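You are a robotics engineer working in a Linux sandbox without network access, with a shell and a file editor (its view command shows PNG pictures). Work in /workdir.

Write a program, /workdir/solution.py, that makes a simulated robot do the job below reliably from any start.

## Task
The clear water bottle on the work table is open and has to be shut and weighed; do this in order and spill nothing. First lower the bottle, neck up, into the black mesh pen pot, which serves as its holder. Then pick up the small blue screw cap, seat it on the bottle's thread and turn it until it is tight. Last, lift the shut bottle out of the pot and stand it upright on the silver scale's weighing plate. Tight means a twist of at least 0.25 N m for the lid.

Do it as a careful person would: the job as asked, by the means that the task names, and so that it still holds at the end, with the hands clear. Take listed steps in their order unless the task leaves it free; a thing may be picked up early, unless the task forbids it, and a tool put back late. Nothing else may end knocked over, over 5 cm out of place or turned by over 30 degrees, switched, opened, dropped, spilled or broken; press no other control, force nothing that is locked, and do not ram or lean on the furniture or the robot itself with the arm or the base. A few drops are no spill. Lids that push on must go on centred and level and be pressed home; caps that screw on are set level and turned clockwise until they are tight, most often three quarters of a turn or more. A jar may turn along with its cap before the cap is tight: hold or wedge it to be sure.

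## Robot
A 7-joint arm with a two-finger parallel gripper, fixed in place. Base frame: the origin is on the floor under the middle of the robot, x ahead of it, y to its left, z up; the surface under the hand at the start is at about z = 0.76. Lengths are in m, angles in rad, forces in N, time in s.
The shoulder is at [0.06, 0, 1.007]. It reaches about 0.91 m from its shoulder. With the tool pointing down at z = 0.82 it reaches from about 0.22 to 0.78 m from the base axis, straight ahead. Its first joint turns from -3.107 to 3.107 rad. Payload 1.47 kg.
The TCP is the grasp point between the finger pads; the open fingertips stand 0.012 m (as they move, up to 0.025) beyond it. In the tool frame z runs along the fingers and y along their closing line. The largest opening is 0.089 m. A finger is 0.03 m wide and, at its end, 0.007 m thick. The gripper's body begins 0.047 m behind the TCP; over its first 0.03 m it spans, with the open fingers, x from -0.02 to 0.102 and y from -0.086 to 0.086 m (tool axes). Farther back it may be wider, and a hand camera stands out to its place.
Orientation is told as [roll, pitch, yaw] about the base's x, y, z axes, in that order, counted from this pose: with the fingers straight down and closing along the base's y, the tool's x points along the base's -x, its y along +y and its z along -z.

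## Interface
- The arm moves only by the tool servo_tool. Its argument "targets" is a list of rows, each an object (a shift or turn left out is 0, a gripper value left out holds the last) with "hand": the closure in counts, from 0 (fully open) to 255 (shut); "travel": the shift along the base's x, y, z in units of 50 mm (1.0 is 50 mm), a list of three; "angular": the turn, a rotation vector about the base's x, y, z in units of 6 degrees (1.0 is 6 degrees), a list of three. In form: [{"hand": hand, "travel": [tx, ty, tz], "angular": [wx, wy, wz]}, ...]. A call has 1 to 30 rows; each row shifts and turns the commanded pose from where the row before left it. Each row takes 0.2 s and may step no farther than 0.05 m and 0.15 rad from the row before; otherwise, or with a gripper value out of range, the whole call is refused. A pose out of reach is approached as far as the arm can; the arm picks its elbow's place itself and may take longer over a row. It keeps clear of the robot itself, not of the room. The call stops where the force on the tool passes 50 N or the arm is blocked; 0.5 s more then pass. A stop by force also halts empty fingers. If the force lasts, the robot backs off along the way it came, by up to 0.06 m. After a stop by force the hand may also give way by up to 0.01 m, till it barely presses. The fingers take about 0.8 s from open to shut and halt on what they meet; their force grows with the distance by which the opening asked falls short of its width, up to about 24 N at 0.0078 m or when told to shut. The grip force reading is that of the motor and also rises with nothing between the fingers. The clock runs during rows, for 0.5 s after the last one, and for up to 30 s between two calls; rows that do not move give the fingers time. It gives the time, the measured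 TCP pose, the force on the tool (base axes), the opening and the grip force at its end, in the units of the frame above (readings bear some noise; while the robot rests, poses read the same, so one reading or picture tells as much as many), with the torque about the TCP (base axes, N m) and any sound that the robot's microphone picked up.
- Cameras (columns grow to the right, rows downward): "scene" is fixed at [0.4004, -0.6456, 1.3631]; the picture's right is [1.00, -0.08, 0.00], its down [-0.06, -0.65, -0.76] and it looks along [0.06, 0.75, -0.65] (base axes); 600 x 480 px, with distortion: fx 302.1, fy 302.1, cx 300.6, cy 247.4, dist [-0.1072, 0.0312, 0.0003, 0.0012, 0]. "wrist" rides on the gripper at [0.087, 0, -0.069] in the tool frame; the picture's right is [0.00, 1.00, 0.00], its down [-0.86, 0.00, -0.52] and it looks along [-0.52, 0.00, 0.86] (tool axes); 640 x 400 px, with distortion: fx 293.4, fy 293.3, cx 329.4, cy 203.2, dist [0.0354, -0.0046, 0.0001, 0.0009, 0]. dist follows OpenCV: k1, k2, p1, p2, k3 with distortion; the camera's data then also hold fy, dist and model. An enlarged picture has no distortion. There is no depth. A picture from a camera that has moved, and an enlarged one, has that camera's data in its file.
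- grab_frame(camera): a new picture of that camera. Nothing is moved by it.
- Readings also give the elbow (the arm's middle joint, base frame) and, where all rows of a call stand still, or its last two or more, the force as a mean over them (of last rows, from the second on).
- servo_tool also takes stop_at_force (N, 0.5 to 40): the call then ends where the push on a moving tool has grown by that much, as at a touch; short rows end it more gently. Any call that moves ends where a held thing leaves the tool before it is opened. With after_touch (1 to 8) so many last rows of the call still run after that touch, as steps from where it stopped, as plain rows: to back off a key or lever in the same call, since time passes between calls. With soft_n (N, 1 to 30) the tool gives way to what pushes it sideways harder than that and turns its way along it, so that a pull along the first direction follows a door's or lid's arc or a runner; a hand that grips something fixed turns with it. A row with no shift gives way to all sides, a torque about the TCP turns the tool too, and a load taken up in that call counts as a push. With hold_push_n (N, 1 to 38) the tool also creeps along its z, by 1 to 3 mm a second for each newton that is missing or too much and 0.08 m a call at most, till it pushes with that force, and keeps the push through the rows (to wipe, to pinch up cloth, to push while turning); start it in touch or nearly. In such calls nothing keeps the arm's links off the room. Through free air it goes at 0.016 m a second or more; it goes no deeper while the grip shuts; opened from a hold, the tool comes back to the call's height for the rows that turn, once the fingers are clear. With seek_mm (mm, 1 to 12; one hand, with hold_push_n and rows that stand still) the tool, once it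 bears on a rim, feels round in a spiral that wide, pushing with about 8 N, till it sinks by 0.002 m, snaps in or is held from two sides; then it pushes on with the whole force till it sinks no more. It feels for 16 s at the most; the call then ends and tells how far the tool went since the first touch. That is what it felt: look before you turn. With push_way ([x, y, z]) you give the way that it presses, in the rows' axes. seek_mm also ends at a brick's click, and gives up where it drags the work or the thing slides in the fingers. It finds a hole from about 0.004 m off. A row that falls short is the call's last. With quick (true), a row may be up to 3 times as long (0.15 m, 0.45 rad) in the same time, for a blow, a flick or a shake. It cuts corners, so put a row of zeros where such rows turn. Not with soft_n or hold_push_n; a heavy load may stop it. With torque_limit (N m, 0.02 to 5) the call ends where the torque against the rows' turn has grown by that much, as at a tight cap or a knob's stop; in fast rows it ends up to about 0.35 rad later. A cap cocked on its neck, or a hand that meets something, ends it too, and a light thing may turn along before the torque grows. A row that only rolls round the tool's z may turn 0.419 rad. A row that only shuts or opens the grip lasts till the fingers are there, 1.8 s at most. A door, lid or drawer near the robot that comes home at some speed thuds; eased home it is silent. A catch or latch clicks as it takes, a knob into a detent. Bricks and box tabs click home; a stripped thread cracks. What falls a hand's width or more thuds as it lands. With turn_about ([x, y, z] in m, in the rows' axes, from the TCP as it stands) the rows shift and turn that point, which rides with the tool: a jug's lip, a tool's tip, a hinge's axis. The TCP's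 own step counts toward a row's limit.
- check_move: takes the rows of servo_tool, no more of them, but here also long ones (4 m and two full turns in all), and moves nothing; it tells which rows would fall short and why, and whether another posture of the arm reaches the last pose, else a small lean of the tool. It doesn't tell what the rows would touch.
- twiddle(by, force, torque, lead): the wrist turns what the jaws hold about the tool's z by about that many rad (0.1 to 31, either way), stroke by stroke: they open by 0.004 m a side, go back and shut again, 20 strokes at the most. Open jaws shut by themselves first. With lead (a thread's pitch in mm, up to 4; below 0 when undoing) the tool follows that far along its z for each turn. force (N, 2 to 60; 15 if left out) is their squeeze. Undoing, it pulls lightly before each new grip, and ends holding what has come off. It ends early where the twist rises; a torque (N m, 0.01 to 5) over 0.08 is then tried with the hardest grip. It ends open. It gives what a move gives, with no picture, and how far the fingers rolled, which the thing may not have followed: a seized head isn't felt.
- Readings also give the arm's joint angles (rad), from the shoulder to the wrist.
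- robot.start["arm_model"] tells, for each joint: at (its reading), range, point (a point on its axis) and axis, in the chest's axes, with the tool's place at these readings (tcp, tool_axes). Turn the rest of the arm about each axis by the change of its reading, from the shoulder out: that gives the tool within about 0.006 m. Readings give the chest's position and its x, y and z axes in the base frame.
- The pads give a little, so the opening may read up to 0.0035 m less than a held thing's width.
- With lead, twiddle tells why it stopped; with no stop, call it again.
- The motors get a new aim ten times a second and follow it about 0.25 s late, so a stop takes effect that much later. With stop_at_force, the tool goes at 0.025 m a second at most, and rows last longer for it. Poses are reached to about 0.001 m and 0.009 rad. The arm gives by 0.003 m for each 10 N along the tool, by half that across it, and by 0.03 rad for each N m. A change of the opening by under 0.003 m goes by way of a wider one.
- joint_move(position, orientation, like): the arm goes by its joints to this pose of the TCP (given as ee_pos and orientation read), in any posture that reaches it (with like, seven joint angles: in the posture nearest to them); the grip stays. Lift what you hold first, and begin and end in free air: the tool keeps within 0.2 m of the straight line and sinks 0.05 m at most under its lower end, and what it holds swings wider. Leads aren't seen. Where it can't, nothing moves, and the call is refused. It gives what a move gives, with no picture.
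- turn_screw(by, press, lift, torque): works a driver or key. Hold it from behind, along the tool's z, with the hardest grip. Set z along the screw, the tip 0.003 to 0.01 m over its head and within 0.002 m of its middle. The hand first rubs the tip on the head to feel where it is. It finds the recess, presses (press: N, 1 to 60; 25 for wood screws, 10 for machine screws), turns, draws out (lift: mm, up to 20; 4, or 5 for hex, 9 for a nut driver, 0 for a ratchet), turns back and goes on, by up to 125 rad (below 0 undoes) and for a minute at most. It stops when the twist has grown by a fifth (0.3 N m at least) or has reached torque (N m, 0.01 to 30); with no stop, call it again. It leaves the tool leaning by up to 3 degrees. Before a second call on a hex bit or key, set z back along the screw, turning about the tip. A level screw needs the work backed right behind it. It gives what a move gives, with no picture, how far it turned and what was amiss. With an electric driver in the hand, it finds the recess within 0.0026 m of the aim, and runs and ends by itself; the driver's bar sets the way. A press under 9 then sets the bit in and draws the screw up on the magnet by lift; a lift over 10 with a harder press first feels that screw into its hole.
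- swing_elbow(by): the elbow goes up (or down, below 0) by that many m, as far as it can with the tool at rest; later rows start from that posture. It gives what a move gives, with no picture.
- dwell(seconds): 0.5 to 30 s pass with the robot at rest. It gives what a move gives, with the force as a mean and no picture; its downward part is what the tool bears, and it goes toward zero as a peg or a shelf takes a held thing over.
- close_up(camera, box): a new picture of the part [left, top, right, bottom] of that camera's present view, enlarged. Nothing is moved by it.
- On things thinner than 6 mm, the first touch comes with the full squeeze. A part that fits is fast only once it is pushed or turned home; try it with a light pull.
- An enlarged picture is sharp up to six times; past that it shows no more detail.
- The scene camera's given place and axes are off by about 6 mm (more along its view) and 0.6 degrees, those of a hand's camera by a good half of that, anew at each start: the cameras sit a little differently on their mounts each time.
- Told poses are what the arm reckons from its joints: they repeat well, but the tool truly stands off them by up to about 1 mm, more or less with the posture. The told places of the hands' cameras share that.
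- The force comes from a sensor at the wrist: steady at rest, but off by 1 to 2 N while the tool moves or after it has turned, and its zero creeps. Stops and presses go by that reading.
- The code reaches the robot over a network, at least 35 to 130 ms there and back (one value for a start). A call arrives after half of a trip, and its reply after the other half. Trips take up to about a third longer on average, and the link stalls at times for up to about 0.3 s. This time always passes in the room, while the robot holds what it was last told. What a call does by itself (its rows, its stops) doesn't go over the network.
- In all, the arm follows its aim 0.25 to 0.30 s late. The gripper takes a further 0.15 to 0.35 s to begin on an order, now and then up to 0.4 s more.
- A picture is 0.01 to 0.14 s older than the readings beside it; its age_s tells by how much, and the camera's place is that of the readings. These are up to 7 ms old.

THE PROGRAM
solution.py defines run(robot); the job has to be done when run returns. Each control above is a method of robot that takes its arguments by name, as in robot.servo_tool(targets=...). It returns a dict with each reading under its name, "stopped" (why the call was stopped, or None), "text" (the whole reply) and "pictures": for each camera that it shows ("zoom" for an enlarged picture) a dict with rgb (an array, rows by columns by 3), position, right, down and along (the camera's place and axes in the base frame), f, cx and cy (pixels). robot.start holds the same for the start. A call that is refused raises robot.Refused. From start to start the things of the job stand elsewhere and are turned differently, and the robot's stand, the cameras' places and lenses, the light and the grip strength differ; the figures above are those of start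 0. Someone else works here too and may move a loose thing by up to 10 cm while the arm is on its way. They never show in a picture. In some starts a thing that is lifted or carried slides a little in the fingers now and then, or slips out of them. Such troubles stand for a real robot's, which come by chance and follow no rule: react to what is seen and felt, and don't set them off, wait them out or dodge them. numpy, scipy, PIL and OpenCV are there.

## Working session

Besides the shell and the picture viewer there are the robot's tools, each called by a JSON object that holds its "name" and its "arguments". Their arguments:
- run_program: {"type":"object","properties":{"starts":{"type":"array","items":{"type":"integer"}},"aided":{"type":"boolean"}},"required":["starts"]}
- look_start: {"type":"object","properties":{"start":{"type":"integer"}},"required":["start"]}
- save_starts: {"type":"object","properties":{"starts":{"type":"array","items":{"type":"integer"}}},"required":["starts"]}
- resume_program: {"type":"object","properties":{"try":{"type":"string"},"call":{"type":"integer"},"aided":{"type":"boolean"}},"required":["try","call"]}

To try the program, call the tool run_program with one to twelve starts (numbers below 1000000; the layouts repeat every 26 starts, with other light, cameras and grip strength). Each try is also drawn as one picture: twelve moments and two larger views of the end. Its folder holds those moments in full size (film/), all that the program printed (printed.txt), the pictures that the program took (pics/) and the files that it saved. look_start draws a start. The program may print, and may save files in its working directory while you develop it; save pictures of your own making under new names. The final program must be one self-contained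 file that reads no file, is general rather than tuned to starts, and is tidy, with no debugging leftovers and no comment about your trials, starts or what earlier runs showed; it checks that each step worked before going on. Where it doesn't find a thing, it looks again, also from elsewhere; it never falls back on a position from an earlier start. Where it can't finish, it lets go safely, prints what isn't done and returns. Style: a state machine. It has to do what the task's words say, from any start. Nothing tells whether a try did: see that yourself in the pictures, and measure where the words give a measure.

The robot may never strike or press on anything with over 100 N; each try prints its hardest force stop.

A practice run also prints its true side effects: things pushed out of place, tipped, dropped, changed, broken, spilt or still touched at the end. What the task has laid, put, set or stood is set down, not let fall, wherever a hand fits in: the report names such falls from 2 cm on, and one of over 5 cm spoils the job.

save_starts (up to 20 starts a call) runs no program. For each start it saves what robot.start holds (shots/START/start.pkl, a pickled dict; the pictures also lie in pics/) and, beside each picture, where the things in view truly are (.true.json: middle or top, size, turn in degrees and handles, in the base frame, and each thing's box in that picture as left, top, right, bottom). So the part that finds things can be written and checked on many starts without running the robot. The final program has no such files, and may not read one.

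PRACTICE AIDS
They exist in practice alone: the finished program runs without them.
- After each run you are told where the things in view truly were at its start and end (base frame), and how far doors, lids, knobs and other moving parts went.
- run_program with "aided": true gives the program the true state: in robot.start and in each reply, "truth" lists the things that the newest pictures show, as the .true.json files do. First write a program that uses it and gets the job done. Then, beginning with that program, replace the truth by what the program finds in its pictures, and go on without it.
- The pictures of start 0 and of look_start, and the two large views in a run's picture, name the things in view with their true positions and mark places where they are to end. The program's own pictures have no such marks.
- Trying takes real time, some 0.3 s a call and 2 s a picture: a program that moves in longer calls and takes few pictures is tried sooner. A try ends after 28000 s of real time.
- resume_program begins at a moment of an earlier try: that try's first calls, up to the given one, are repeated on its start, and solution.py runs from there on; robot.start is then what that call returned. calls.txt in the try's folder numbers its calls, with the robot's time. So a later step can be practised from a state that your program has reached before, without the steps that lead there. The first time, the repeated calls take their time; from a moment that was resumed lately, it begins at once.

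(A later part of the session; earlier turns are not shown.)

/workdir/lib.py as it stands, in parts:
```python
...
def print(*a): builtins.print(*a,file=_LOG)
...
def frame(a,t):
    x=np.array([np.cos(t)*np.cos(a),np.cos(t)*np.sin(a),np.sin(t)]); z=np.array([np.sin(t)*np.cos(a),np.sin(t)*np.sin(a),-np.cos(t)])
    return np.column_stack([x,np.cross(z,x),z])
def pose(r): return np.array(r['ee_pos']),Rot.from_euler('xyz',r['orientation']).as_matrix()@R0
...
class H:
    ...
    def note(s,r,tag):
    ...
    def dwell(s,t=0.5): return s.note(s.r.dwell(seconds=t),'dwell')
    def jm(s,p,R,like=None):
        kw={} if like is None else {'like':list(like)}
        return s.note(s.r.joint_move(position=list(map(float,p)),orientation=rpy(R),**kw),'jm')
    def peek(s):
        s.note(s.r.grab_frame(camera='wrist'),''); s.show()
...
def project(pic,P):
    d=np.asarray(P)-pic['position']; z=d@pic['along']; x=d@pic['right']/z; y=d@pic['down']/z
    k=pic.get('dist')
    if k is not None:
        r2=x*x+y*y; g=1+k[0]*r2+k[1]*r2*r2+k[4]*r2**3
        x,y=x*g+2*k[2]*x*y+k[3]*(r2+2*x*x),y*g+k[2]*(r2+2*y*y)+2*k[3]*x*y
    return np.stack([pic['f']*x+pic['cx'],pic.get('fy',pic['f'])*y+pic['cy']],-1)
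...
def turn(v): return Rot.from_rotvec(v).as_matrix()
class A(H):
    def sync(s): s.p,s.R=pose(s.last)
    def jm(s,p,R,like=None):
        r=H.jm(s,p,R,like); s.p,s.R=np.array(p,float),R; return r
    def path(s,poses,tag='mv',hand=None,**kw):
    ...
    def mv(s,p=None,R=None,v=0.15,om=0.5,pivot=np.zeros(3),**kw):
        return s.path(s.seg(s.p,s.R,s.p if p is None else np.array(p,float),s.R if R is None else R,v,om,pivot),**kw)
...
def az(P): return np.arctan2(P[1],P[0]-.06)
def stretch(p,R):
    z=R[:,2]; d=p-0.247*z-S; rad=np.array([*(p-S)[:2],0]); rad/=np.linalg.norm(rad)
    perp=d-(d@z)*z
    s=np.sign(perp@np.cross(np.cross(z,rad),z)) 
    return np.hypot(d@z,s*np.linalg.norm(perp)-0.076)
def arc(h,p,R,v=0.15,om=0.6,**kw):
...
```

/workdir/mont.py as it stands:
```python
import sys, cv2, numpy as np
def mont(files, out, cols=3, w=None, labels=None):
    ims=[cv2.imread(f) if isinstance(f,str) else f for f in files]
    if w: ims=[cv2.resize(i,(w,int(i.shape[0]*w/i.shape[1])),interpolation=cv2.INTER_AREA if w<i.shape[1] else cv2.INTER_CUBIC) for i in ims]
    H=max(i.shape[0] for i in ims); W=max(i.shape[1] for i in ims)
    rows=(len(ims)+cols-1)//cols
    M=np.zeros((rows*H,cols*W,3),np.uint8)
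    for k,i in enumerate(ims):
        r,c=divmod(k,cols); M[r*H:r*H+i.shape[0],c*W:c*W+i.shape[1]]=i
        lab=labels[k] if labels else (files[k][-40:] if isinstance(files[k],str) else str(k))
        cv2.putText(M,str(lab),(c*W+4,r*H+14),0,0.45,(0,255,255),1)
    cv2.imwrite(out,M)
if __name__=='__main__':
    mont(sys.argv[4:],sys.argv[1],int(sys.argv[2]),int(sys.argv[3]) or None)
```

```bash
cd /workdir && cat > e11.py <<'EOF'
def run(robot):
    h=A(robot); h.sync(); h.verbose=True
    p0,Ra=h.p.copy(),h.R.copy(); data=[]
    a=az(p0); X=np.array([np.cos(a),np.sin(a),0]); Y=np.cross(Z,X)
    for dz,dx,dy,pit,rol in ((3,0,0,0,0),(9,0,0,0,0),(15,0,0,5,0),(15,-2,0,10,0),(15,-2,1.5,10,0),(15,-2,0,10,10),(22,-2,0,20,0),(28,-2,0,25,0),(30,-2,0,30,0),(32,-3,0,32,0),(34,-3,0,35,0),(36,-3,0,38,0),(38,-3,0,40,0)):
        r=h.mv(p0+(-Z*dz+X*dx+Y*dy)/1000,turn((Y*pit+X*rol)/1000)@Ra,v=0.03)
        if r['stopped']: break
        r=h.dwell(0.5)
        data.append((h.p,h.R,{k:v for k,v in r.items() if k not in('pictures','truth')}))
        p,R=pose(r); print('   drift',(p-p0)*1000,Rot.from_matrix(R@Ra.T).as_rotvec()*1000)
    pickle.dump(data,open('cal.pkl','wb'))
    h.mv(p0,Ra); h.peek()
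    poses=[(p0+(-Z*55-X*4)*k/1000,turn(Y*0.058*k)@Ra) for k in list(np.linspace(0,1,9)[1:])+[1]*10+list(np.linspace(1,0,6)[1:])]
    h.path(poses,tag='one'); h.peek()
EOF
cat lib.py e11.py > solution.py
```

```text
(no output)
```

{"name": "resume_program", "arguments": {"try": "015_start20", "call": 53, "aided": true}}

```text
start 20: the program ran to its end; ended at 119 s after 27 calls; force stops 0; side effects: water/cap is still touched; picture: runs/017_start20/film.png
truly, at the start (base frame, m): water bottle middle [0.047, 0.555, 0.866], turned 78.0 degrees; pen pot middle [0.205, 0.744, 0.809], turned 152.0 degrees; kitchen scale pan top [0.537, 0.518, 0.778], turned 0.0 degrees; lid middle [0.257, 0.43, 0.766], turned 0.0 degrees; kraft box right lip tab middle [0.064, 0.763, 0.821], turned to 90.0 degrees (shut 90.0, open 0.0); kraft box lid lip middle [-0.023, 0.747, 0.824], turned to 79.0 degrees (shut 90.0, open 0.0)
truly, at the end (base frame, m): water bottle middle [0.204, 0.745, 0.87], turned 50.0 degrees; pen pot middle [0.205, 0.744, 0.809], turned 151.0 degrees; kitchen scale pan top [0.537, 0.518, 0.778], turned 0.0 degrees; lid middle [0.204, 0.745, 0.975], turned -141.0 degrees; kraft box right lid flap middle [0.069, 0.809, 0.827], turned to 77.0 degrees (shut 90.0, open 0.0); kraft box right lip tab middle [0.064, 0.763, 0.821], turned to 90.0 degrees (shut 90.0, open 0.0); kraft box right side wall middle [0.063, 0.81, 0.801], turned to 90.0 degrees (shut 90.0, open 0.0); kraft box lid middle [-0.023, 0.809, 0.843], turned to 90.6 degrees (shut 90.0, open 0.0); kraft box lid lip middle [-0.023, 0.747, 0.824], turned to 79.0 degrees (shut 90.0, open 0.0); kraft box front wall middle [-0.023, 0.753, 0.801], turned to 90.5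 degrees (shut 90.0, open 0.0); kraft box left lid flap middle [-0.115, 0.809, 0.827], turned to 77.0 degrees (shut 90.0, open 0.0)
truly, parts that move: kraft box right lip tab turns from 90 (shut) to 0 (open) degrees: 90 at the start, 90 to 90 on the way, 90 at the end; kraft box lid lip turns from 90 (shut) to 0 (open) degrees: 79 at the start, 79 to 79 on the way, 79 at the end; kraft box right lid flap turns from 90 (shut) to 0 (open) degrees: 77 at the start, 77 to 77 on the way, 77 at the end; kraft box right side wall turns from 90 (shut) to 0 (open) degrees: 90 at the start, 90 to 90 on the way, 90 at the end; kraft box lid turns from 90 (shut) to 0 (open) degrees: 90.6 at the start, 90.6 to 90.6 on the way, 90.6 at the end; kraft box front wall turns from 90 (shut) to 0 (open) degrees: 90.5 at the start, 90.5 to 90.5 on the way, 90.5 at the end; kraft box left lip tab turns from 90 (shut) to 0 (open) degrees: 90 at the start, 90 to 90 on the way, 90 at the end; kraft box left lid flap turns from 90 (shut) to 0 (open) degrees: 77 at the start, 77 to 77 on the way, 77 at the end
```

```bash
cd /workdir && cat runs/017_start20/log.txt | cut -c1-230
```

```text
[start] t=88.6 p=[0.2037 0.7477 1.0103] o=[ 0.001  0.457 -1.555] F=[0.1 0.1 0.4] T=[0.01 0.01 0.  ] w=0.0192 g=0.1 STOP
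      stopped in row 5: the force on the tool changed by as much as was asked; the commanded pose now lies on the ro
[mv] t=89.6 p=[0.2038 0.7478 1.0101] o=[ 0.004  0.461 -1.555] F=[-0.2 -0.2  3.2] T=[ 0.03  0.   -0.01] w=0.0192 g=0.0 q=[ 1.31  0.73  0.08  1.04  0.05  0.92 -0.25] 
[dwell] t=90.6 p=[0.2038 0.7478 1.0101] o=[ 0.004  0.461 -1.555] F=[-0.2 -0.1  3.2] T=[ 0.   -0.01 -0.01] w=0.0192 g=0.0 q=[ 1.31  0.73  0.08  1.04  0.05  0.92 -0.25] 
      mean force: [-0.19, -0.09, 3.16]
   drift [ 0.1  0.1 -0.2] [ 4.042  -2.626  -1.3292]
[mv] t=91.6 p=[0.2041 0.7484 1.0099] o=[ 0.     0.464 -1.557] F=[-0.1 -0.7  8.3] T=[-0.04  0.01  0.  ] w=0.0192 g=0.0 q=[ 1.31  0.74  0.09  1.04  0.06  0.92 -0.25] 
[dwell] t=92.6 p=[0.2041 0.7485 1.0099] o=[ 0.     0.464 -1.557] F=[-0.1 -0.6  8.3] T=[-0.05  0.01  0.  ] w=0.0192 g=0.2 q=[ 1.31  0.74  0.09  1.04  0.06  0.92 -0.25] 
      mean force: [-0.05, -0.72, 8.3]
   drift [ 0.4  0.8 -0.4] [ 6.986   0.9993 -1.5556]
[mv] t=93.6 p=[0.2042 0.7484 1.0097] o=[ 0.     0.469 -1.557] F=[-0.4 -0.8 13.2] T=[-0.02  0.   -0.01] w=0.0192 g=0.1 q=[ 1.31  0.73  0.09  1.05  0.06  0.91 -0.25] 
[dwell] t=94.7 p=[0.2042 0.7484 1.0097] o=[ 0.     0.469 -1.557] F=[-0.4 -0.7 13.2] T=[-0.04  0.01 -0.01] w=0.0192 g=0.3 q=[ 1.31  0.73  0.09  1.05  0.06  0.91 -0.25] 
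      mean force: [-0.43, -0.73, 13.26]
   drift [ 0.5  0.7 -0.6] [11.9854  1.0722 -1.5533]
[mv] t=95.6 p=[0.2035 0.7475 1.0095] o=[ 0.002  0.47  -1.555] F=[-0.1  0.8 13.5] T=[-0.02 -0.03 -0.02] w=0.0192 g=0.2 q=[ 1.31  0.72  0.09  1.06  0.06  0.9  -0.25] 
[dwell] t=96.7 p=[0.2035 0.7475 1.0095] o=[ 0.002  0.47  -1.555] F=[ 0.   0.4 13.5] T=[ 0.03 -0.02 -0.01] w=0.0192 g=0.4 q=[ 1.31  0.72  0.09  1.06  0.06  0.9  -0.25] 
      mean force: [0.08, 0.65, 13.48]
   drift [-0.2 -0.2 -0.8] [13.0125 -0.689  -0.4471]
[mv] t=97.6 p=[0.2029 0.7472 1.0097] o=[ 0.002  0.47  -1.557] F=[ 0.6  0.5 13.7] T=[ 0.   -0.04  0.  ] w=0.0192 g=0.1 q=[ 1.31  0.72  0.09  1.06  0.06  0.9  -0.25] 
[dwell] t=98.7 p=[0.2029 0.7472 1.0097] o=[ 0.002  0.47  -1.557] F=[ 0.8  0.5 13.5] T=[ 0.01 -0.01  0.02] w=0.0196 g=0.3 q=[ 1.31  0.72  0.09  1.06  0.06  0.9  -0.25] 
      mean force: [0.67, 0.57, 13.51]
   drift [-0.8 -0.5 -0.6] [13.0118 -0.7021 -2.4471]
[mv] t=99.7 p=[0.2038 0.7472 1.0094] o=[-0.005  0.47  -1.56 ] F=[ 0.2  0.5 13.8] T=[ 0.03 -0.05  0.01] w=0.0192 g=0.2 q=[ 1.3   0.72  0.09  1.06  0.06  0.91 -0.26] 
[dwell] t=100.7 p=[0.2037 0.7472 1.0094] o=[-0.005  0.47  -1.56 ] F=[ 0.5  0.5 13.6] T=[ 0.01 -0.01  0.02] w=0.0192 g=0.3 q=[ 1.3   0.72  0.09  1.06  0.06  0.91 -0.25] 
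      mean force: [0.46, 0.48, 13.44]
   drift [ 0.  -0.5 -0.9] [12.9275  5.5394 -2.3174]
[mv] t=101.7 p=[0.2037 0.7475 1.0092] o=[ 0.     0.469 -1.558] F=[ 0.1  0.2 18.9] T=[0.02 0.02 0.01] w=0.0196 g=0.8 q=[ 1.3   0.73  0.09  1.06  0.06  0.9  -0.25] 
[dwell] t=102.7 p=[0.2037 0.7474 1.0092] o=[ 0.     0.469 -1.558] F=[ 0.   0.1 19.3] T=[ 0.03 -0.01  0.  ] w=0.0196 g=1.0 q=[ 1.3   0.72  0.09  1.06  0.06  0.9  -0.25] 
      mean force: [0.18, 0.21, 19.32]
   drift [ 0.  -0.3 -1.1] [11.986   1.0662 -2.5533]
[mv] t=103.7 p=[0.2037 0.7479 1.0092] o=[-0.002  0.466 -1.559] F=[-0.2  0.1 23.1] T=[-0.06 -0.02  0.  ] w=0.0199 g=1.8 q=[ 1.3   0.73  0.09  1.04  0.06  0.91 -0.25] 
[dwell] t=104.7 p=[0.2037 0.7479 1.0092] o=[-0.002  0.466 -1.559] F=[-0.2  0.  23. ] T=[-0.05 -0.02  0.  ] w=0.0199 g=1.3 q=[ 1.3   0.73  0.09  1.04  0.06  0.91 -0.25] 
      mean force: [-0.13, 0.02, 23.08]
   drift [ 0.   0.2 -1.1] [ 8.9621  2.8101 -2.6641]
[mv] t=105.7 p=[0.2038 0.7481 1.0091] o=[-0.002  0.459 -1.559] F=[-0.3  0.1 24.9] T=[-0.05  0.    0.  ] w=0.0199 g=2.0 q=[ 1.31  0.74  0.09  1.03  0.05  0.93 -0.25] 
[dwell] t=106.7 p=[0.2039 0.7481 1.0091] o=[-0.002  0.457 -1.559] F=[-0.1 -0.1 24.8] T=[-0.02  0.04  0.01] w=0.0199 g=1.9 q=[ 1.31  0.74  0.09  1.03  0.05  0.93 -0.25] 
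      mean force: [-0.09, -0.06, 24.86]
   drift [ 0.2  0.4 -1.2] [-0.0371  2.6919 -2.6762]
[mv] t=107.7 p=[0.2034 0.7477 1.0091] o=[ 0.     0.461 -1.559] F=[ 0.1  0.5 26.5] T=[-0.04 -0.01  0.  ] w=0.0199 g=2.1 q=[ 1.31  0.74  0.09  1.04  0.05  0.92 -0.25] 
[dwell] t=108.8 p=[0.2037 0.7476 1.009 ] o=[ 0.     0.461 -1.559] F=[ 0.   0.6 26.5] T=[-0.05  0.02  0.  ] w=0.0199 g=1.9 q=[ 1.31  0.74  0.09  1.04  0.05  0.92 -0.25] 
      mean force: [-0.07, 0.46, 26.6]
   drift [ 0.  -0.1 -1.3] [ 3.9873  0.9516 -3.5569]
[mv] t=109.8 p=[0.2038 0.7478 1.009 ] o=[ 0.     0.464 -1.558] F=[-0.4  0.3 28.3] T=[-0.08  0.02 -0.01] w=0.0199 g=2.2 q=[ 1.31  0.74  0.09  1.04  0.05  0.92 -0.25] 
[dwell] t=110.8 p=[0.2034 0.7477 1.0091] o=[ 0.002  0.46  -1.558] F=[-0.1  0.6 29. ] T=[-0.11 -0.01  0.  ] w=0.0196 g=1.5 q=[ 1.31  0.74  0.09  1.04  0.05  0.92 -0.24] 
      mean force: [-0.26, 0.36, 28.22]
   drift [-0.3  0.  -1.2] [ 3.0125 -0.8537 -3.4426]
[mv] t=112.3 p=[0.2041 0.7485 1.01  ] o=[ 0.001  0.466 -1.56 ] F=[-0.3 -0.5  2.1] T=[-0.01  0.01  0.  ] w=0.0192 g=0.3 q=[ 1.3   0.73  0.09  1.04  0.05  0.92 -0.25] STOP
      stops so far: 1 | stopped in row 2: the arm was blocked; the commanded pose is now the measured one
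[mv] t=113.3 p=[0.2032 0.7479 1.01  ] o=[ 0.003  0.459 -1.559] F=[-0.3  0.3  2.2] T=[-0.01 -0.06 -0.03] w=0.0192 g=0.2 q=[ 1.31  0.74  0.09  1.03  0.04  0.93 -0.24] 
      stops so far: 1
   TRUE bottle [0.204, 0.745, 0.87] y50.0 t0 ; en pot [0.205, 0.744, 0.809] y151.0 t0 ; lid [0.203, 0.745, 0.975] y-141.0 t0
[one] t=118.5 p=[0.2035 0.7478 1.01  ] o=[ 0.005  0.457 -1.553] F=[-0.1  0.3  2.7] T=[0.03 0.02 0.  ] w=0.0185 g=1.0 q=[ 1.3   0.74  0.1   1.03  0.04  0.93 -0.24] 
      stops so far: 1
   TRUE bottle [0.204, 0.746, 0.87] y50.0 t0 ; en pot [0.206, 0.744, 0.809] y151.0 t0 ; lid [0.204, 0.745, 0.975] y-141.0 t0
```

```bash
cd /workdir && cat > summ2.py <<'EOF'
import pickle, json, numpy as np
def pol(p): return f"{np.hypot(p[0]-.06,p[1]):.2f}/{np.degrees(np.arctan2(p[1],p[0]-.06)):4.0f}"
for s in range(26):
    th={}
    for ss in (s,s+26):
        if ss>39: continue
        for c in ('scene','wrist'):
            for t in json.load(open(f'shots/{ss}/pics/000_{c}.true.json'))['things']:
                th.setdefault(t['name'],t)
    d=pickle.load(open(f'shots/{s}/start.pkl','rb')); c=d['pictures']['scene']
    hit=np.array(c['position'])+np.array(c['along'])*(0.8-c['position'][2])/c['along'][2]
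    g=lambda n: pol(th[n].get('centre',th[n].get('top'))) if n in th else '   -     '
    print(f"{s:2d} ee {pol(d['ee_pos'])} z{d['ee_pos'][2]:.2f} | aim {pol(hit)} | B {g('water bottle')} P {g('pen pot')} C {g('lid')} K {g('kitchen scale pan')}", sorted({n.split()[0] for n in th}-{'water','pen','lid','kitchen'}))
EOF
python summ2.py; cat shots/1/pics/000_scene.true.json | head -c 1500
```

```text
 0 ee 0.43/ -55 z1.20 | aim 0.40/   1 | B 0.47/   4 P 0.58/ -11 C    -      K 0.47/ -53 ['kraft']
 1 ee 0.41/  76 z1.11 | aim 0.31/  32 | B 0.54/  57 P 0.63/  29 C 0.32/  35 K 0.53/   5 ['kraft']
 2 ee 0.37/  79 z1.14 | aim 0.31/  87 | B 0.59/  90 P 0.60/  68 C 0.29/  82 K 0.50/  50 []
 3 ee 0.41/  -7 z1.11 | aim 0.60/ -33 | B 0.53/   7 P 0.57/ -18 C 0.34/ -17 K 0.56/ -43 ['kraft']
 4 ee 0.41/ -19 z1.15 | aim 0.54/ -44 | B 0.54/  -0 P 0.69/ -12 C 0.38/ -33 K 0.64/ -50 ['kraft']
 5 ee 0.41/ 111 z1.15 | aim 0.54/  48 | B 0.63/  93 P 0.74/  87 C    -      K 0.65/  53 ['kraft']
 6 ee 0.44/  78 z1.15 | aim 0.32/  60 | B 0.53/  78 P 0.53/  97 C 0.33/  83 K 0.52/  52 []
 7 ee 0.48/  87 z1.15 | aim 0.56/  56 | B 0.55/  88 P 0.67/  88 C 0.36/  76 K 0.57/  50 ['kraft']
 8 ee 0.40/  10 z1.17 | aim 0.23/  -8 | B 0.51/   8 P 0.51/ -13 C    -      K 0.50/ -49 ['kraft']
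 9 ee 0.44/  91 z1.19 | aim 0.47/  97 | B 0.61/  92 P 0.59/  83 C 0.30/  82 K 0.50/  50 ['kraft']
10 ee 0.34/ -12 z1.15 | aim 0.44/ -44 | B 0.49/   7 P 0.54/ -23 C 0.37/ -30 K 0.62/ -49 []
11 ee 0.40/ 103 z1.19 | aim 0.54/ 100 | B 0.52/  93 P 0.55/  80 C 0.39/  84 K 0.57/  56 []
12 ee 0.42/ -51 z1.20 | aim 0.18/ -18 | B 0.41/  -5 P 0.53/ -33 C 0.21/ -29 K 0.46/ -55 []
13 ee 0.47/  99 z1.15 | aim 0.83/  84 | B 0.82/  82 P 0.63/  71 C    -      K 0.75/  50 []
14 ee 0.47/  52 z1.14 | aim 0.32/  84 | B 0.57/  97 P 0.65/  72 C 0.31/  73 K 0.53/  46 []
15 ee 0.48/  32 z1.11 | aim 0.77/  53 | B 0.74/  87 P 0.54/  74 C    -      K 0.68/  50 []
16 ee 0.40/  66 z1.18 | aim 0.59/  61 | B 0.65/  96 P 0.61/  71 C 0.34/  83 K 0.53/  53 []
17 ee 0.33/ -18 z1.10 | aim 0.50/  -4 | B 0.51/  -9 P 0.50/ -23 C 0.22/ -27 K 0.47/ -53 ['kraft']
18 ee 0.43/  28 z1.16 | aim 0.21/ -36 | B 0.57/  -4 P 0.46/ -21 C    -      K 0.52/ -47 ['kraft']
19 ee 0.40/  37 z1.21 | aim 0.51/  20 | B 0.56/  55 P 0.62/  40 C 0.36/  36 K 0.56/   8 []
20 ee 0.48/  81 z1.12 | aim 0.42/  59 | B 0.56/  91 P 0.76/  79 C 0.47/  65 K 0.70/  47 ['kraft']
21 ee 0.42/ 124 z1.17 | aim 0.33/  91 | B 0.62/  94 P 0.61/  81 C    -      K 0.54/  53 []
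22 ee 0.30/  17 z1.11 | aim 0.28/ -38 | B 0.53/   6 P 0.59/ -12 C 0.27/ -21 K 0.51/ -48 ['kraft']
23 ee 0.36/ -29 z1.13 | aim 0.50/  -5 | B 0.52/  -2 P 0.53/ -13 C 0.36/ -27 K 0.60/ -47 []
24 ee 0.47/  99 z1.13 | aim 0.53/ 101 | B 0.55/  97 P 0.61/  77 C 0.33/  83 K 0.52/  52 ['kraft']
25 ee 0.47/  66 z1.16 | aim 2.62/  95 | B 0.65/  88 P 0.69/  73 C 0.44/  76 K 0.65/  53 []
{"time_s": 0.0, "things": [{"name": "water bottle", "centre": [0.355, 0.449, 0.866], "size": [0.064, 0.064, 0.213], "yaw": 13.0, "tilt": 0, "foot_top_z": [0.76, 0.973], "box": [392, 271, 440, 355]}, {"name": "pen pot", "centre": [0.61, 0.304, 0.809], "size": [0.08, 0.08, 0.098], "yaw": -59.0, "tilt": 0, "foot_top_z": [0.76, 0.858], "box": [232, 356, 285, 424]}, {"name": "kitchen scale pan", "top": [0.583, 0.046, 0.778], "size": [0.146, 0.14], "yaw": -45.0}, {"name": "kraft box lid lip", "centre": [0.349, 0.604, 0.824], "handles": [[0.35, 0.605, 0.83]], "moves": "turns", "axis": [0.71, -0.71, 0.0], "pivot": [0.352, 0.607, 0.842], "now": 79.0, "shut_open": [90.0, 0.0], "box": [449, 358, 547, 375]}, {"name": "kraft box front wall", "centre": [0.354, 0.609, 0.801], "handles": [[0.353, 0.608, 0.772]], "moves": "turns", "axis": [-0.71, 0.71, 0.0], "pivot": [0.353, 0.608, 0.76], "now": 90.5, "shut_open": [90.0, 0.0], "box": [453, 361, 543, 376]}, {"name": "kraft box lid", "centre": [0.393, 0.648, 0.843], "handles": [[0.425, 0.68, 0.843]], "moves": "turns", "axis": [0.71, -0.71, 0.0], "pivot": [0.434, 0.689, 0.844], "now": 90.6, "shut_open": [90.0, 0.0], "box": [447, 358, 578, 446]}, {"name": "lid", "centre": [0.323, 0.182, 0.766], "size": [0.032, 0.032, 0.013], "yaw": -45.0, "tilt": 0, "foot_top_z": [0.76, 0.773], "box": [295, 249, 311, 265]}, {"name": "kraft box right lid flap", "centre": [0.458, 0.583, 0.827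], "handles": [[0.458, 0.584, 0.831]], "moves": "turns", "axis": [0.71, 0.
```

```bash
cd /workdir && ls runs/*/pics/*zoom.png | head -50; python mont.py v/a.png 3 520 $(ls runs/00[3-6]_start0/pics/*zoom.png | head -9) $(ls runs/015_start20/pics/*zoom.png | head -1) $(ls runs/015_start20/pics/*wrist.png | sed -n '2,3p')
```

```text
runs/004_start0/pics/007_zoom.png
runs/004_start0/pics/009_zoom.png
runs/004_start0/pics/013_zoom.png
runs/005_start0/pics/011_zoom.png
runs/005_start0/pics/013_zoom.png
runs/005_start0/pics/020_zoom.png
runs/005_start0/pics/025_zoom.png
runs/005_start0/pics/027_zoom.png
runs/005_start0/pics/031_zoom.png
runs/005_start0/pics/036_zoom.png
runs/005_start0/pics/041_zoom.png
runs/006_start0/pics/013_zoom.png
runs/006_start0/pics/032_zoom.png
runs/006_start0/pics/041_zoom.png
runs/006_start0/pics/043_zoom.png
runs/006_start0/pics/047_zoom.png
runs/006_start0/pics/075_zoom.png
runs/007_start0/pics/100_zoom.png
runs/008_start0/pics/089_zoom.png
runs/008_start0/pics/091_zoom.png
runs/008_start0/pics/120_zoom.png
runs/009_start0/pics/085_zoom.png
runs/009_start0/pics/087_zoom.png
runs/009_start0/pics/118_zoom.png
runs/015_start20/pics/028_zoom.png
runs/015_start20/pics/068_zoom.png
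runs/015_start20/pics/082_zoom.png
runs/016_start20/pics/080_zoom.png
```

View /workdir/v/a.png

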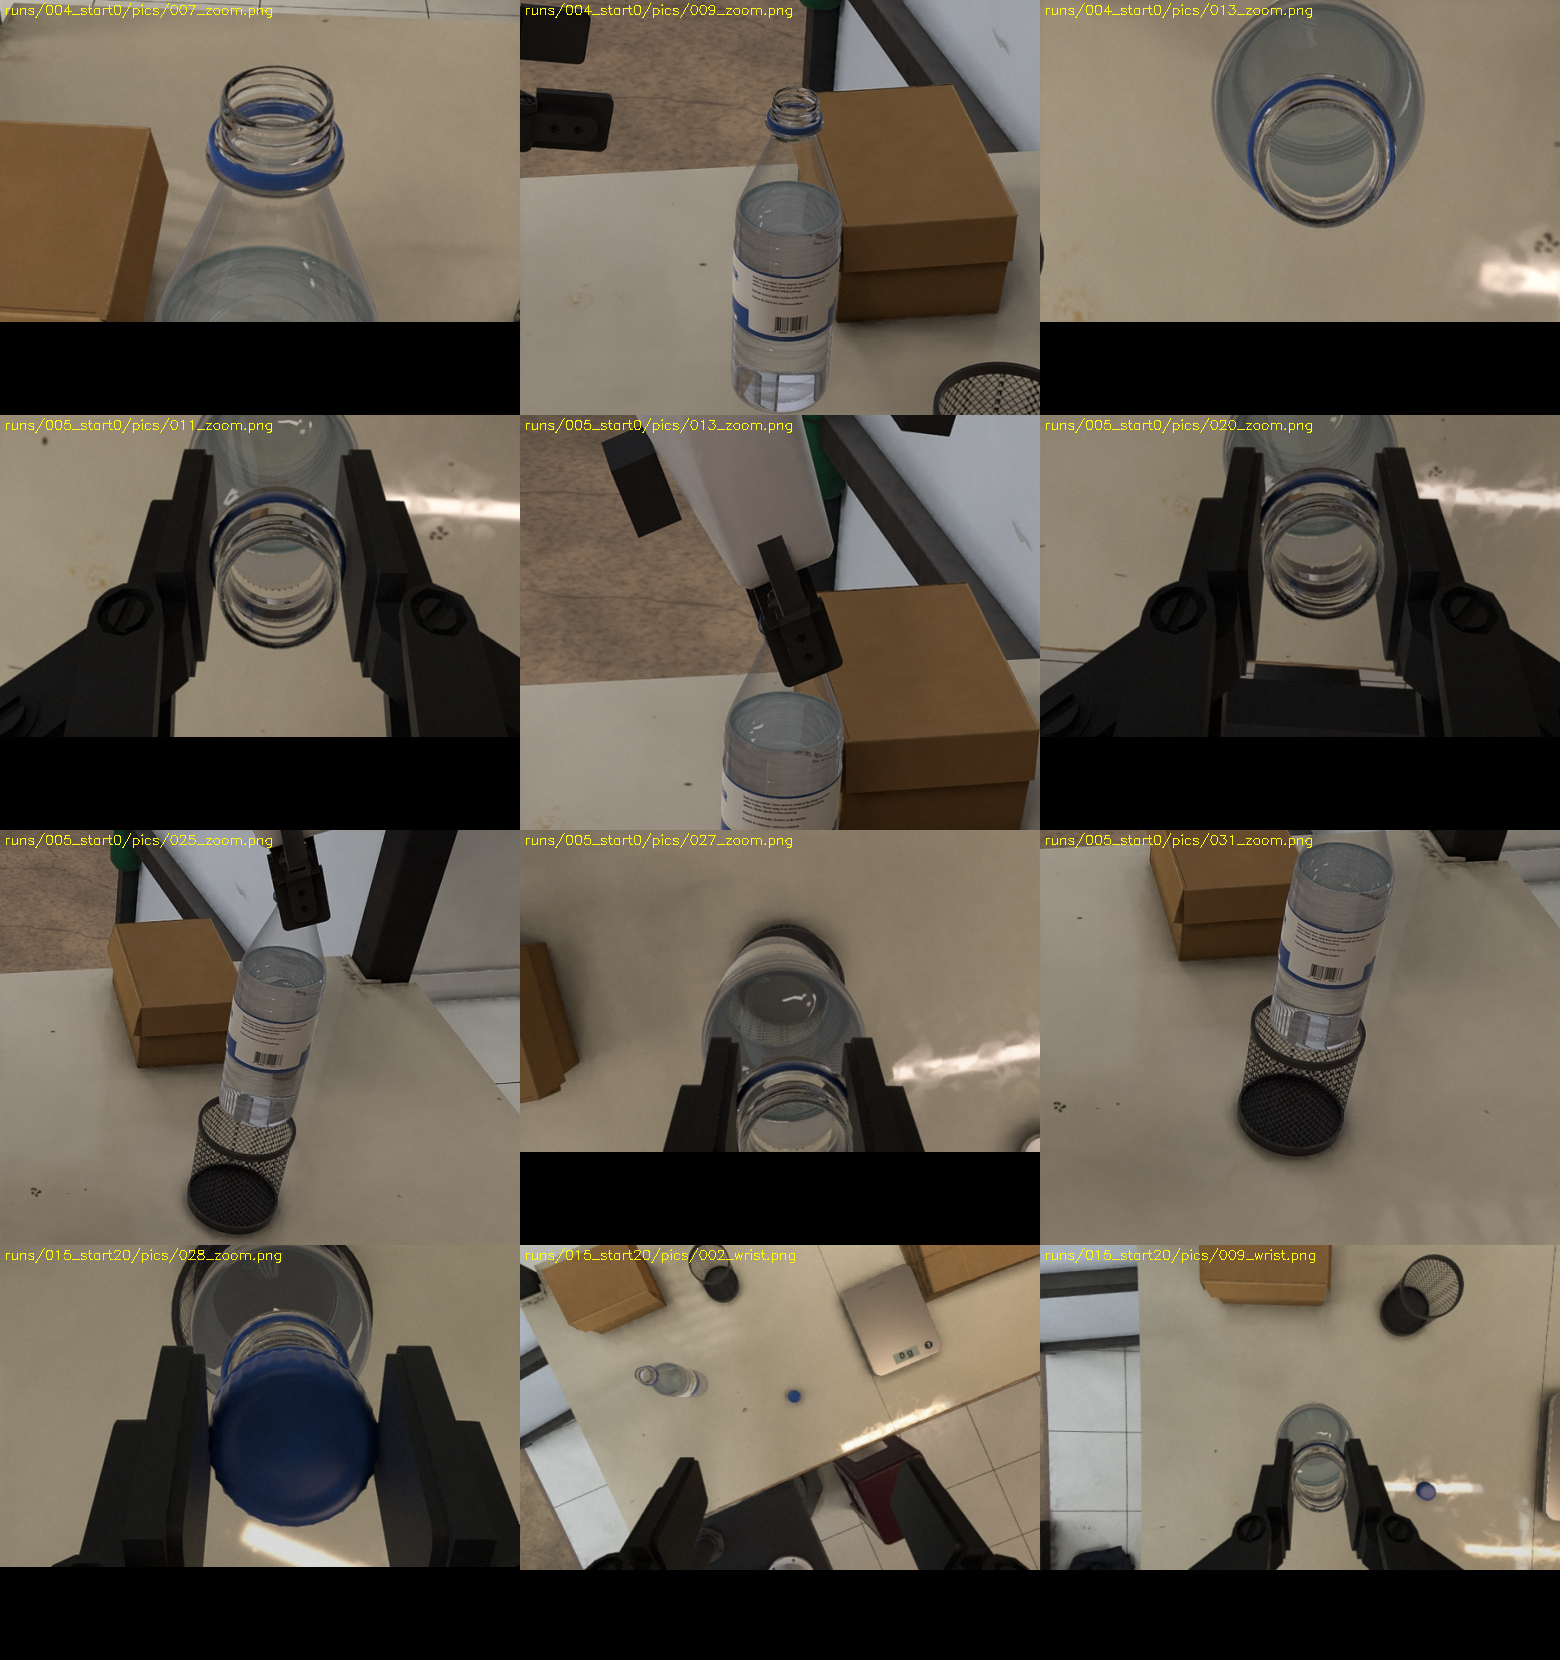

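```bash
cd /workdir && cat > c1.py <<'EOF'
def run(robot):
    h=A(robot); h.sync(); h.verbose=True; data=[]
    def snap(tag,P=None,rad=None,cam='wrist'):
        r=h.note(robot.grab_frame(camera=cam),''); pic=r['pictures'][cam]
        e=dict(tag=tag,tool=pose(h.last),q=h.last['joint angles'],pic=pic,truth=dict(h.truth))
        if P is not None:
            u,v=project(pic,P); half=max(34,pic['f']*rad/((P-pic['position'])@pic['along']))
            x0=int(np.clip(u-1.6*half,0,640-3.2*half)); y0=int(np.clip(v-half,0,400-2*half))
            e['zoom']=robot.close_up(camera=cam,box=[x0,y0,int(x0+3.2*half),int(y0+2*half)])['pictures']['zoom']
        data.append(e)
    T=lambda n: np.array(h.truth[n].get('centre',h.truth[n].get('top')))*[1,1,0]
    data.append(dict(tag='scene',pic=robot.start['pictures']['scene'],truth=dict(h.truth)))
    a0=np.clip(az(h.p),-.5,1.25)
    ov=lambda a:(np.array([.06+.40*np.cos(a),.40*np.sin(a),1.28]),frame(a,.7))
    h.jm(*ov(a0+.6),like=[a0+.6,0,0,1.5,0,1.2,0]); snap('over')
    for a in (a0,a0-.6):
        arc(h,*ov(a),v=.2); snap('over')
    if any(n not in h.truth for n in ('water bottle','pen pot','lid','kitchen scale pan')):
        arc(h,*ov(a0-1.2),v=.2); snap('over')
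    def aim(X,d,spin=0):
        for t in np.radians(np.arange(0,70,2)):
            R=frame(az(X),t)
            if stretch(X-R[:,2]*d,R)<0.625: break
        return X-R[:,2]*d,R
    B=T('water bottle')+Z*.955
    p,R=aim(B,.12); arc(h,p-R[:,2]*.0+Z*.1,R,v=.2); snap('ring',B,.03)
    h.mv(p,R); snap('ring',B,.03)
    for s in (1.5,-1.5,0):
        h.mv(p,R@turn(Z*s),om=.55) if s!=-1.5 else (h.mv(p,R,om=.55),h.mv(p,R@turn(Z*s),om=.55))
        if s: snap('ring',B,.03)
    P=T('pen pot')+Z*.858
    p,R=aim(P,.2); arc(h,p+Z*.02,R); snap('pot',P-Z*.04,.09)
    K=T('kitchen scale pan')+Z*.778; a=az(K); R=frame(a,.54)
    arc(h,K+Z*.40-R@[.087,0,-.069],R); snap('scale')
    C=T('lid')+Z*.766
    arc(h,C+Z*.28,frame(az(C),0)); snap('cap',C,.03)
    r=robot.check_move(targets=[{'travel':[0,0,-.259/.05]}]); print('CHECK',{k:v for k,v in r.items() if k!='pictures'})
    h.mv(C+Z*.09); snap('cap',C,.03)
    pickle.dump(data,open('data.pkl','wb'))
EOF
cat lib.py c1.py > solution.py
```

```text
(no output)
```

{"name": "run_program", "arguments": {"starts": [64,65], "aided": true}}

```text
start 64: the program crashed; ended at 6 s after 5 calls; force stops 0; side effects: none; picture: runs/018_start64/film.png
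truly, at the start (base frame, m): water bottle middle [0.472, -0.037, 0.866], turned 69.0 degrees; pen pot middle [0.505, -0.288, 0.809], turned -82.0 degrees; kitchen scale pan top [0.327, -0.38, 0.778], turned -90.0 degrees; lid middle [0.239, -0.1, 0.766], turned -90.0 degrees
truly, at the end (base frame, m): water bottle middle [0.472, -0.037, 0.866], turned 69.0 degrees; pen pot middle [0.505, -0.288, 0.809], turned -82.0 degrees; kitchen scale pan top [0.327, -0.38, 0.778], turned -90.0 degrees
Traceback (most recent call last):
  File "solution.py", line 149, in run
    arc(h,*ov(a),v=.2); snap('over')
    ~~~^^^^^^^^^^^^^^^
  File "solution.py", line 123, in arc
    return h.path(out,**kw)
           ~~~~~~^^^^^^^^^^
  File "solution.py", line 91, in path
    r=s.note(s.r.servo_tool(targets=rows,**kw),tag)
             ~~~~~~~~~~~~~~^^^^^^^^^^^^^^^^^^^
Refused: row 3 steps farther than a row can; nothing moved

start 65: the program crashed; ended at 8 s after 7 calls; force stops 0; side effects: none; picture: runs/018_start65/film.png
truly, at the start (base frame, m): water bottle middle [0.178, 0.815, 0.866], turned -21.0 degrees; pen pot middle [0.265, 0.599, 0.809], turned -20.0 degrees; kitchen scale pan top [0.545, 0.568, 0.778], turned 0.0 degrees
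truly, at the end (base frame, m): water bottle middle [0.178, 0.815, 0.866], turned -21.0 degrees; pen pot middle [0.265, 0.599, 0.809], turned -20.0 degrees; kitchen scale pan top [0.545, 0.568, 0.778], turned 0.0 degrees
Traceback (most recent call last):
  File "solution.py", line 151, in run
    arc(h,*ov(a0-1.2),v=.2); snap('over')
    ~~~^^^^^^^^^^^^^^^^^^^^
  File "solution.py", line 123, in arc
    return h.path(out,**kw)
           ~~~~~~^^^^^^^^^^
  File "solution.py", line 91, in path
    r=s.note(s.r.servo_tool(targets=rows,**kw),tag)
             ~~~~~~~~~~~~~~^^^^^^^^^^^^^^^^^^^
Refused: row 3 steps farther than a row can; nothing moved
```

```bash
cd /workdir && sed -i 's/v=\.2)/v=.17)/g' c1.py && cat lib.py c1.py > solution.py
```

```text
(no output)
```

{"name": "run_program", "arguments": {"starts": [64,65], "aided": true}}

```text
start 64: the program ran to its end; ended at 38 s after 32 calls; force stops 0; side effects: none; picture: runs/019_start64/film.png
truly, at the start (base frame, m): water bottle middle [0.472, -0.037, 0.866], turned 69.0 degrees; pen pot middle [0.505, -0.288, 0.809], turned -82.0 degrees; kitchen scale pan top [0.327, -0.38, 0.778], turned -90.0 degrees; lid middle [0.239, -0.1, 0.766], turned -90.0 degrees
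truly, at the end (base frame, m): water bottle middle [0.472, -0.037, 0.866], turned 69.0 degrees; pen pot middle [0.505, -0.288, 0.809], turned -82.0 degrees; kitchen scale pan top [0.327, -0.38, 0.778], turned -90.0 degrees; lid middle [0.239, -0.1, 0.766], turned -90.0 degrees; kitchen scale middle [0.309, -0.38, 0.769], turned -90.0 degrees; kitchen scale tare button middle [0.223, -0.435, 0.779], slid to -0.0 (shut 0.0, open 0.002); kraft box right lid flap middle [0.618, 0.087, 0.827], turned to 77.0 degrees (shut 90.0, open 0.0); kraft box lid lip middle [0.556, 0.18, 0.824], turned to 79.0 degrees (shut 90.0, open 0.0); kraft box right side wall middle [0.619, 0.094, 0.801], turned to 90.0 degrees (shut 90.0, open 0.0); kraft box front wall middle [0.562, 0.18, 0.801], turned to 90.5 degrees (shut 90.0, open 0.0)
truly, parts that move: kraft box right lid flap turns from 90 (shut) to 0 (open) degrees: 77 at the start, 77 to 77 on the way, 77 at the end; kraft box lid lip turns from 90 (shut) to 0 (open) degrees: 79 at the start, 79 to 79 on the way, 79 at the end; kraft box lid turns from 90 (shut) to 0 (open) degrees: 90.6 at the start, 90.6 to 90.6 on the way, 90.6 at the end; kraft box right side wall turns from 90 (shut) to 0 (open) degrees: 90 at the start, 90 to 90 on the way, 90 at the end; kraft box front wall turns from 90 (shut) to 0 (open) degrees: 90.5 at the start, 90.5 to 90.5 on the way, 90.5 at the end; kraft box right lip tab turns from 90 (shut) to 0 (open) degrees: 90 at the start, 90 to 90 on the way, 90 at the end; kraft box left lid flap turns from 90 (shut) to 0 (open) degrees: 77 at the start, 77 to 77 on the way, 77 at the end; kraft box left lip tab turns from 90 (shut) to 0 (open) degrees: 90 at the start, 90 to 90 on the way, 90 at the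 end

start 65: the program ran to its end; ended at 48 s after 35 calls; force stops 0; side effects: none; picture: runs/019_start65/film.png
truly, at the start (base frame, m): water bottle middle [0.178, 0.815, 0.866], turned -21.0 degrees; pen pot middle [0.265, 0.599, 0.809], turned -20.0 degrees; kitchen scale pan top [0.545, 0.568, 0.778], turned 0.0 degrees
truly, at the end (base frame, m): water bottle middle [0.178, 0.815, 0.866], turned -21.0 degrees; pen pot middle [0.265, 0.599, 0.809], turned -20.0 degrees; kitchen scale pan top [0.545, 0.568, 0.778], turned 0.0 degrees; lid middle [0.265, 0.48, 0.766], turned 0.0 degrees; kitchen scale middle [0.545, 0.55, 0.769], turned 0.0 degrees; eleventh blank left front flap middle [0.68, 0.607, 0.775], turned to -0.0 degrees (shut 90.0, open 0.0); top blank left front flap middle [0.688, 0.606, 0.783], turned to -0.0 degrees (shut 90.0, open 0.0); twenty-ninth blank left side wall middle [0.666, 0.696, 0.761], turned to -0.0 degrees (shut 90.0, open 0.0); twenty-sixth blank left side wall middle [0.673, 0.704, 0.763], turned to -0.0 degrees (shut 90.0, open 0.0); nineteenth blank left side wall middle [0.679, 0.705, 0.769], turned to -0.1 degrees (shut 90.0, open 0.0)
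truly, parts that move: kitchen scale tare button slides from 0 (shut) to 2 (open) mm: -0 at the start, -0 to -0 on the way, -0 at the end; kraft box right lid flap turns from 90 (shut) to 0 (open) degrees: 77 at the start, 77 to 77 on the way, 77 at the end; kraft box lid turns from 90 (shut) to 0 (open) degrees: 90.6 at the start, 90.6 to 90.6 on the way, 90.6 at the end; kraft box lid lip turns from 90 (shut) to 0 (open) degrees: 79 at the start, 79 to 79 on the way, 79 at the end; kraft box front wall turns from 90 (shut) to 0 (open) degrees: 90.5 at the start, 90.5 to 90.5 on the way, 90.5 at the end; kraft box right lip tab turns from 90 (shut) to 0 (open) degrees: 90 at the start, 90 to 90 on the way, 90 at the end; kraft box right side wall turns from 90 (shut) to 0 (open) degrees: 90 at the start, 90 to 90 on the way, 90 at the end; kraft box left lip tab turns from 90 (shut) to 0 (open) degrees: 90 at the start, 90 to 90 on the way, 90 at the end
```

```bash
cd /workdir && grep -v '^\[' runs/019_start64/log.txt | cut -c1-600; tail -2 runs/019_start64/log.txt | cut -c1-200;  grep -v '^\[' runs/019_start65/log.txt | cut -c1-600; cat > show.py <<'EOF'
import sys,pickle,cv2
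from mont import mont
ims=[];lab=[]
for f in sys.argv[3:]:
    for e in pickle.load(open(f'runs/{f}/data.pkl','rb')):
        if sys.argv[1]!='all' and e['tag'] not in sys.argv[1].split(','): continue
        if e['tag']=='scene': continue
        ims.append(cv2.cvtColor(e.get('zoom',e['pic'])['rgb'],cv2.COLOR_RGB2BGR)); lab.append(f[-3:]+e['tag'])
c=int(sys.argv[2]); mont(ims,'v/a.png',c,1600//c,lab)
EOF
python show.py all 4 019_start64 019_start65
```

```text
CHECK {'stopped': None, 'text': 'every row is in reach', 'every row is in reach': '', 'truth': [{'name': 'water bottle', 'centre': [0.472, -0.037, 0.866], 'size': [0.064, 0.064, 0.213], 'yaw': 69.0, 'tilt': 0, 'foot_top_z': [0.76, 0.973]}, {'name': 'pen pot', 'centre': [0.505, -0.288, 0.809], 'size': [0.08, 0.08, 0.098], 'yaw': -82.0, 'tilt': 0, 'foot_top_z': [0.76, 0.858]}, {'name': 'kitchen scale pan', 'top': [0.327, -0.38, 0.778], 'size': [0.146, 0.14], 'yaw': -90.0}, {'name': 'lid', 'centre': [0.239, -0.1, 0.766], 'size': [0.032, 0.032, 0.013], 'yaw': -90.0, 'tilt': 0, 'foot_top_z': [0.76,
CHECK {'stopped': None, 'text': 'every row is in reach', 'every row is in reach': '', 'truth': [{'name': 'water bottle', 'centre': [0.472, -0.037, 0.866], 'size': [0.064, 0.064, 0.213], 'yaw': 69.0, '
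[mv] t=38.3 p=[ 0.2393 -0.0996  0.8564] o=[-0.004 -0.003  2.632] F=[0.1 0.  0.2] T=[-0.01  0.02 -0.01] w=0.0888 g=0.0 q=[-0.37 -0.92 -0.18  3.06 -0.16  1.    0.12] 
      out of reach, approached as far as the arm can: row 18 (row 18: the arm is stretched; short by 0.011 m and 0.0
CHECK {'stopped': None, 'text': 'every row is in reach', 'every row is in reach': '', 'truth': [{'name': 'water bottle', 'centre': [0.178, 0.815, 0.866], 'size': [0.064, 0.064, 0.213], 'yaw': -21.0, 'tilt': 0, 'foot_top_z': [0.76, 0.973]}, {'name': 'pen pot', 'centre': [0.265, 0.599, 0.809], 'size': [0.08, 0.08, 0.098], 'yaw': -20.0, 'tilt': 0, 'foot_top_z': [0.76, 0.858]}, {'name': 'kitchen scale pan', 'top': [0.545, 0.568, 0.778], 'size': [0.146, 0.14], 'yaw': 0.0}, {'name': 'lid', 'centre': [0.265, 0.48, 0.766], 'size': [0.032, 0.032, 0.013], 'yaw': 0.0, 'tilt': 0, 'foot_top_z': [0.76, 0.77
```

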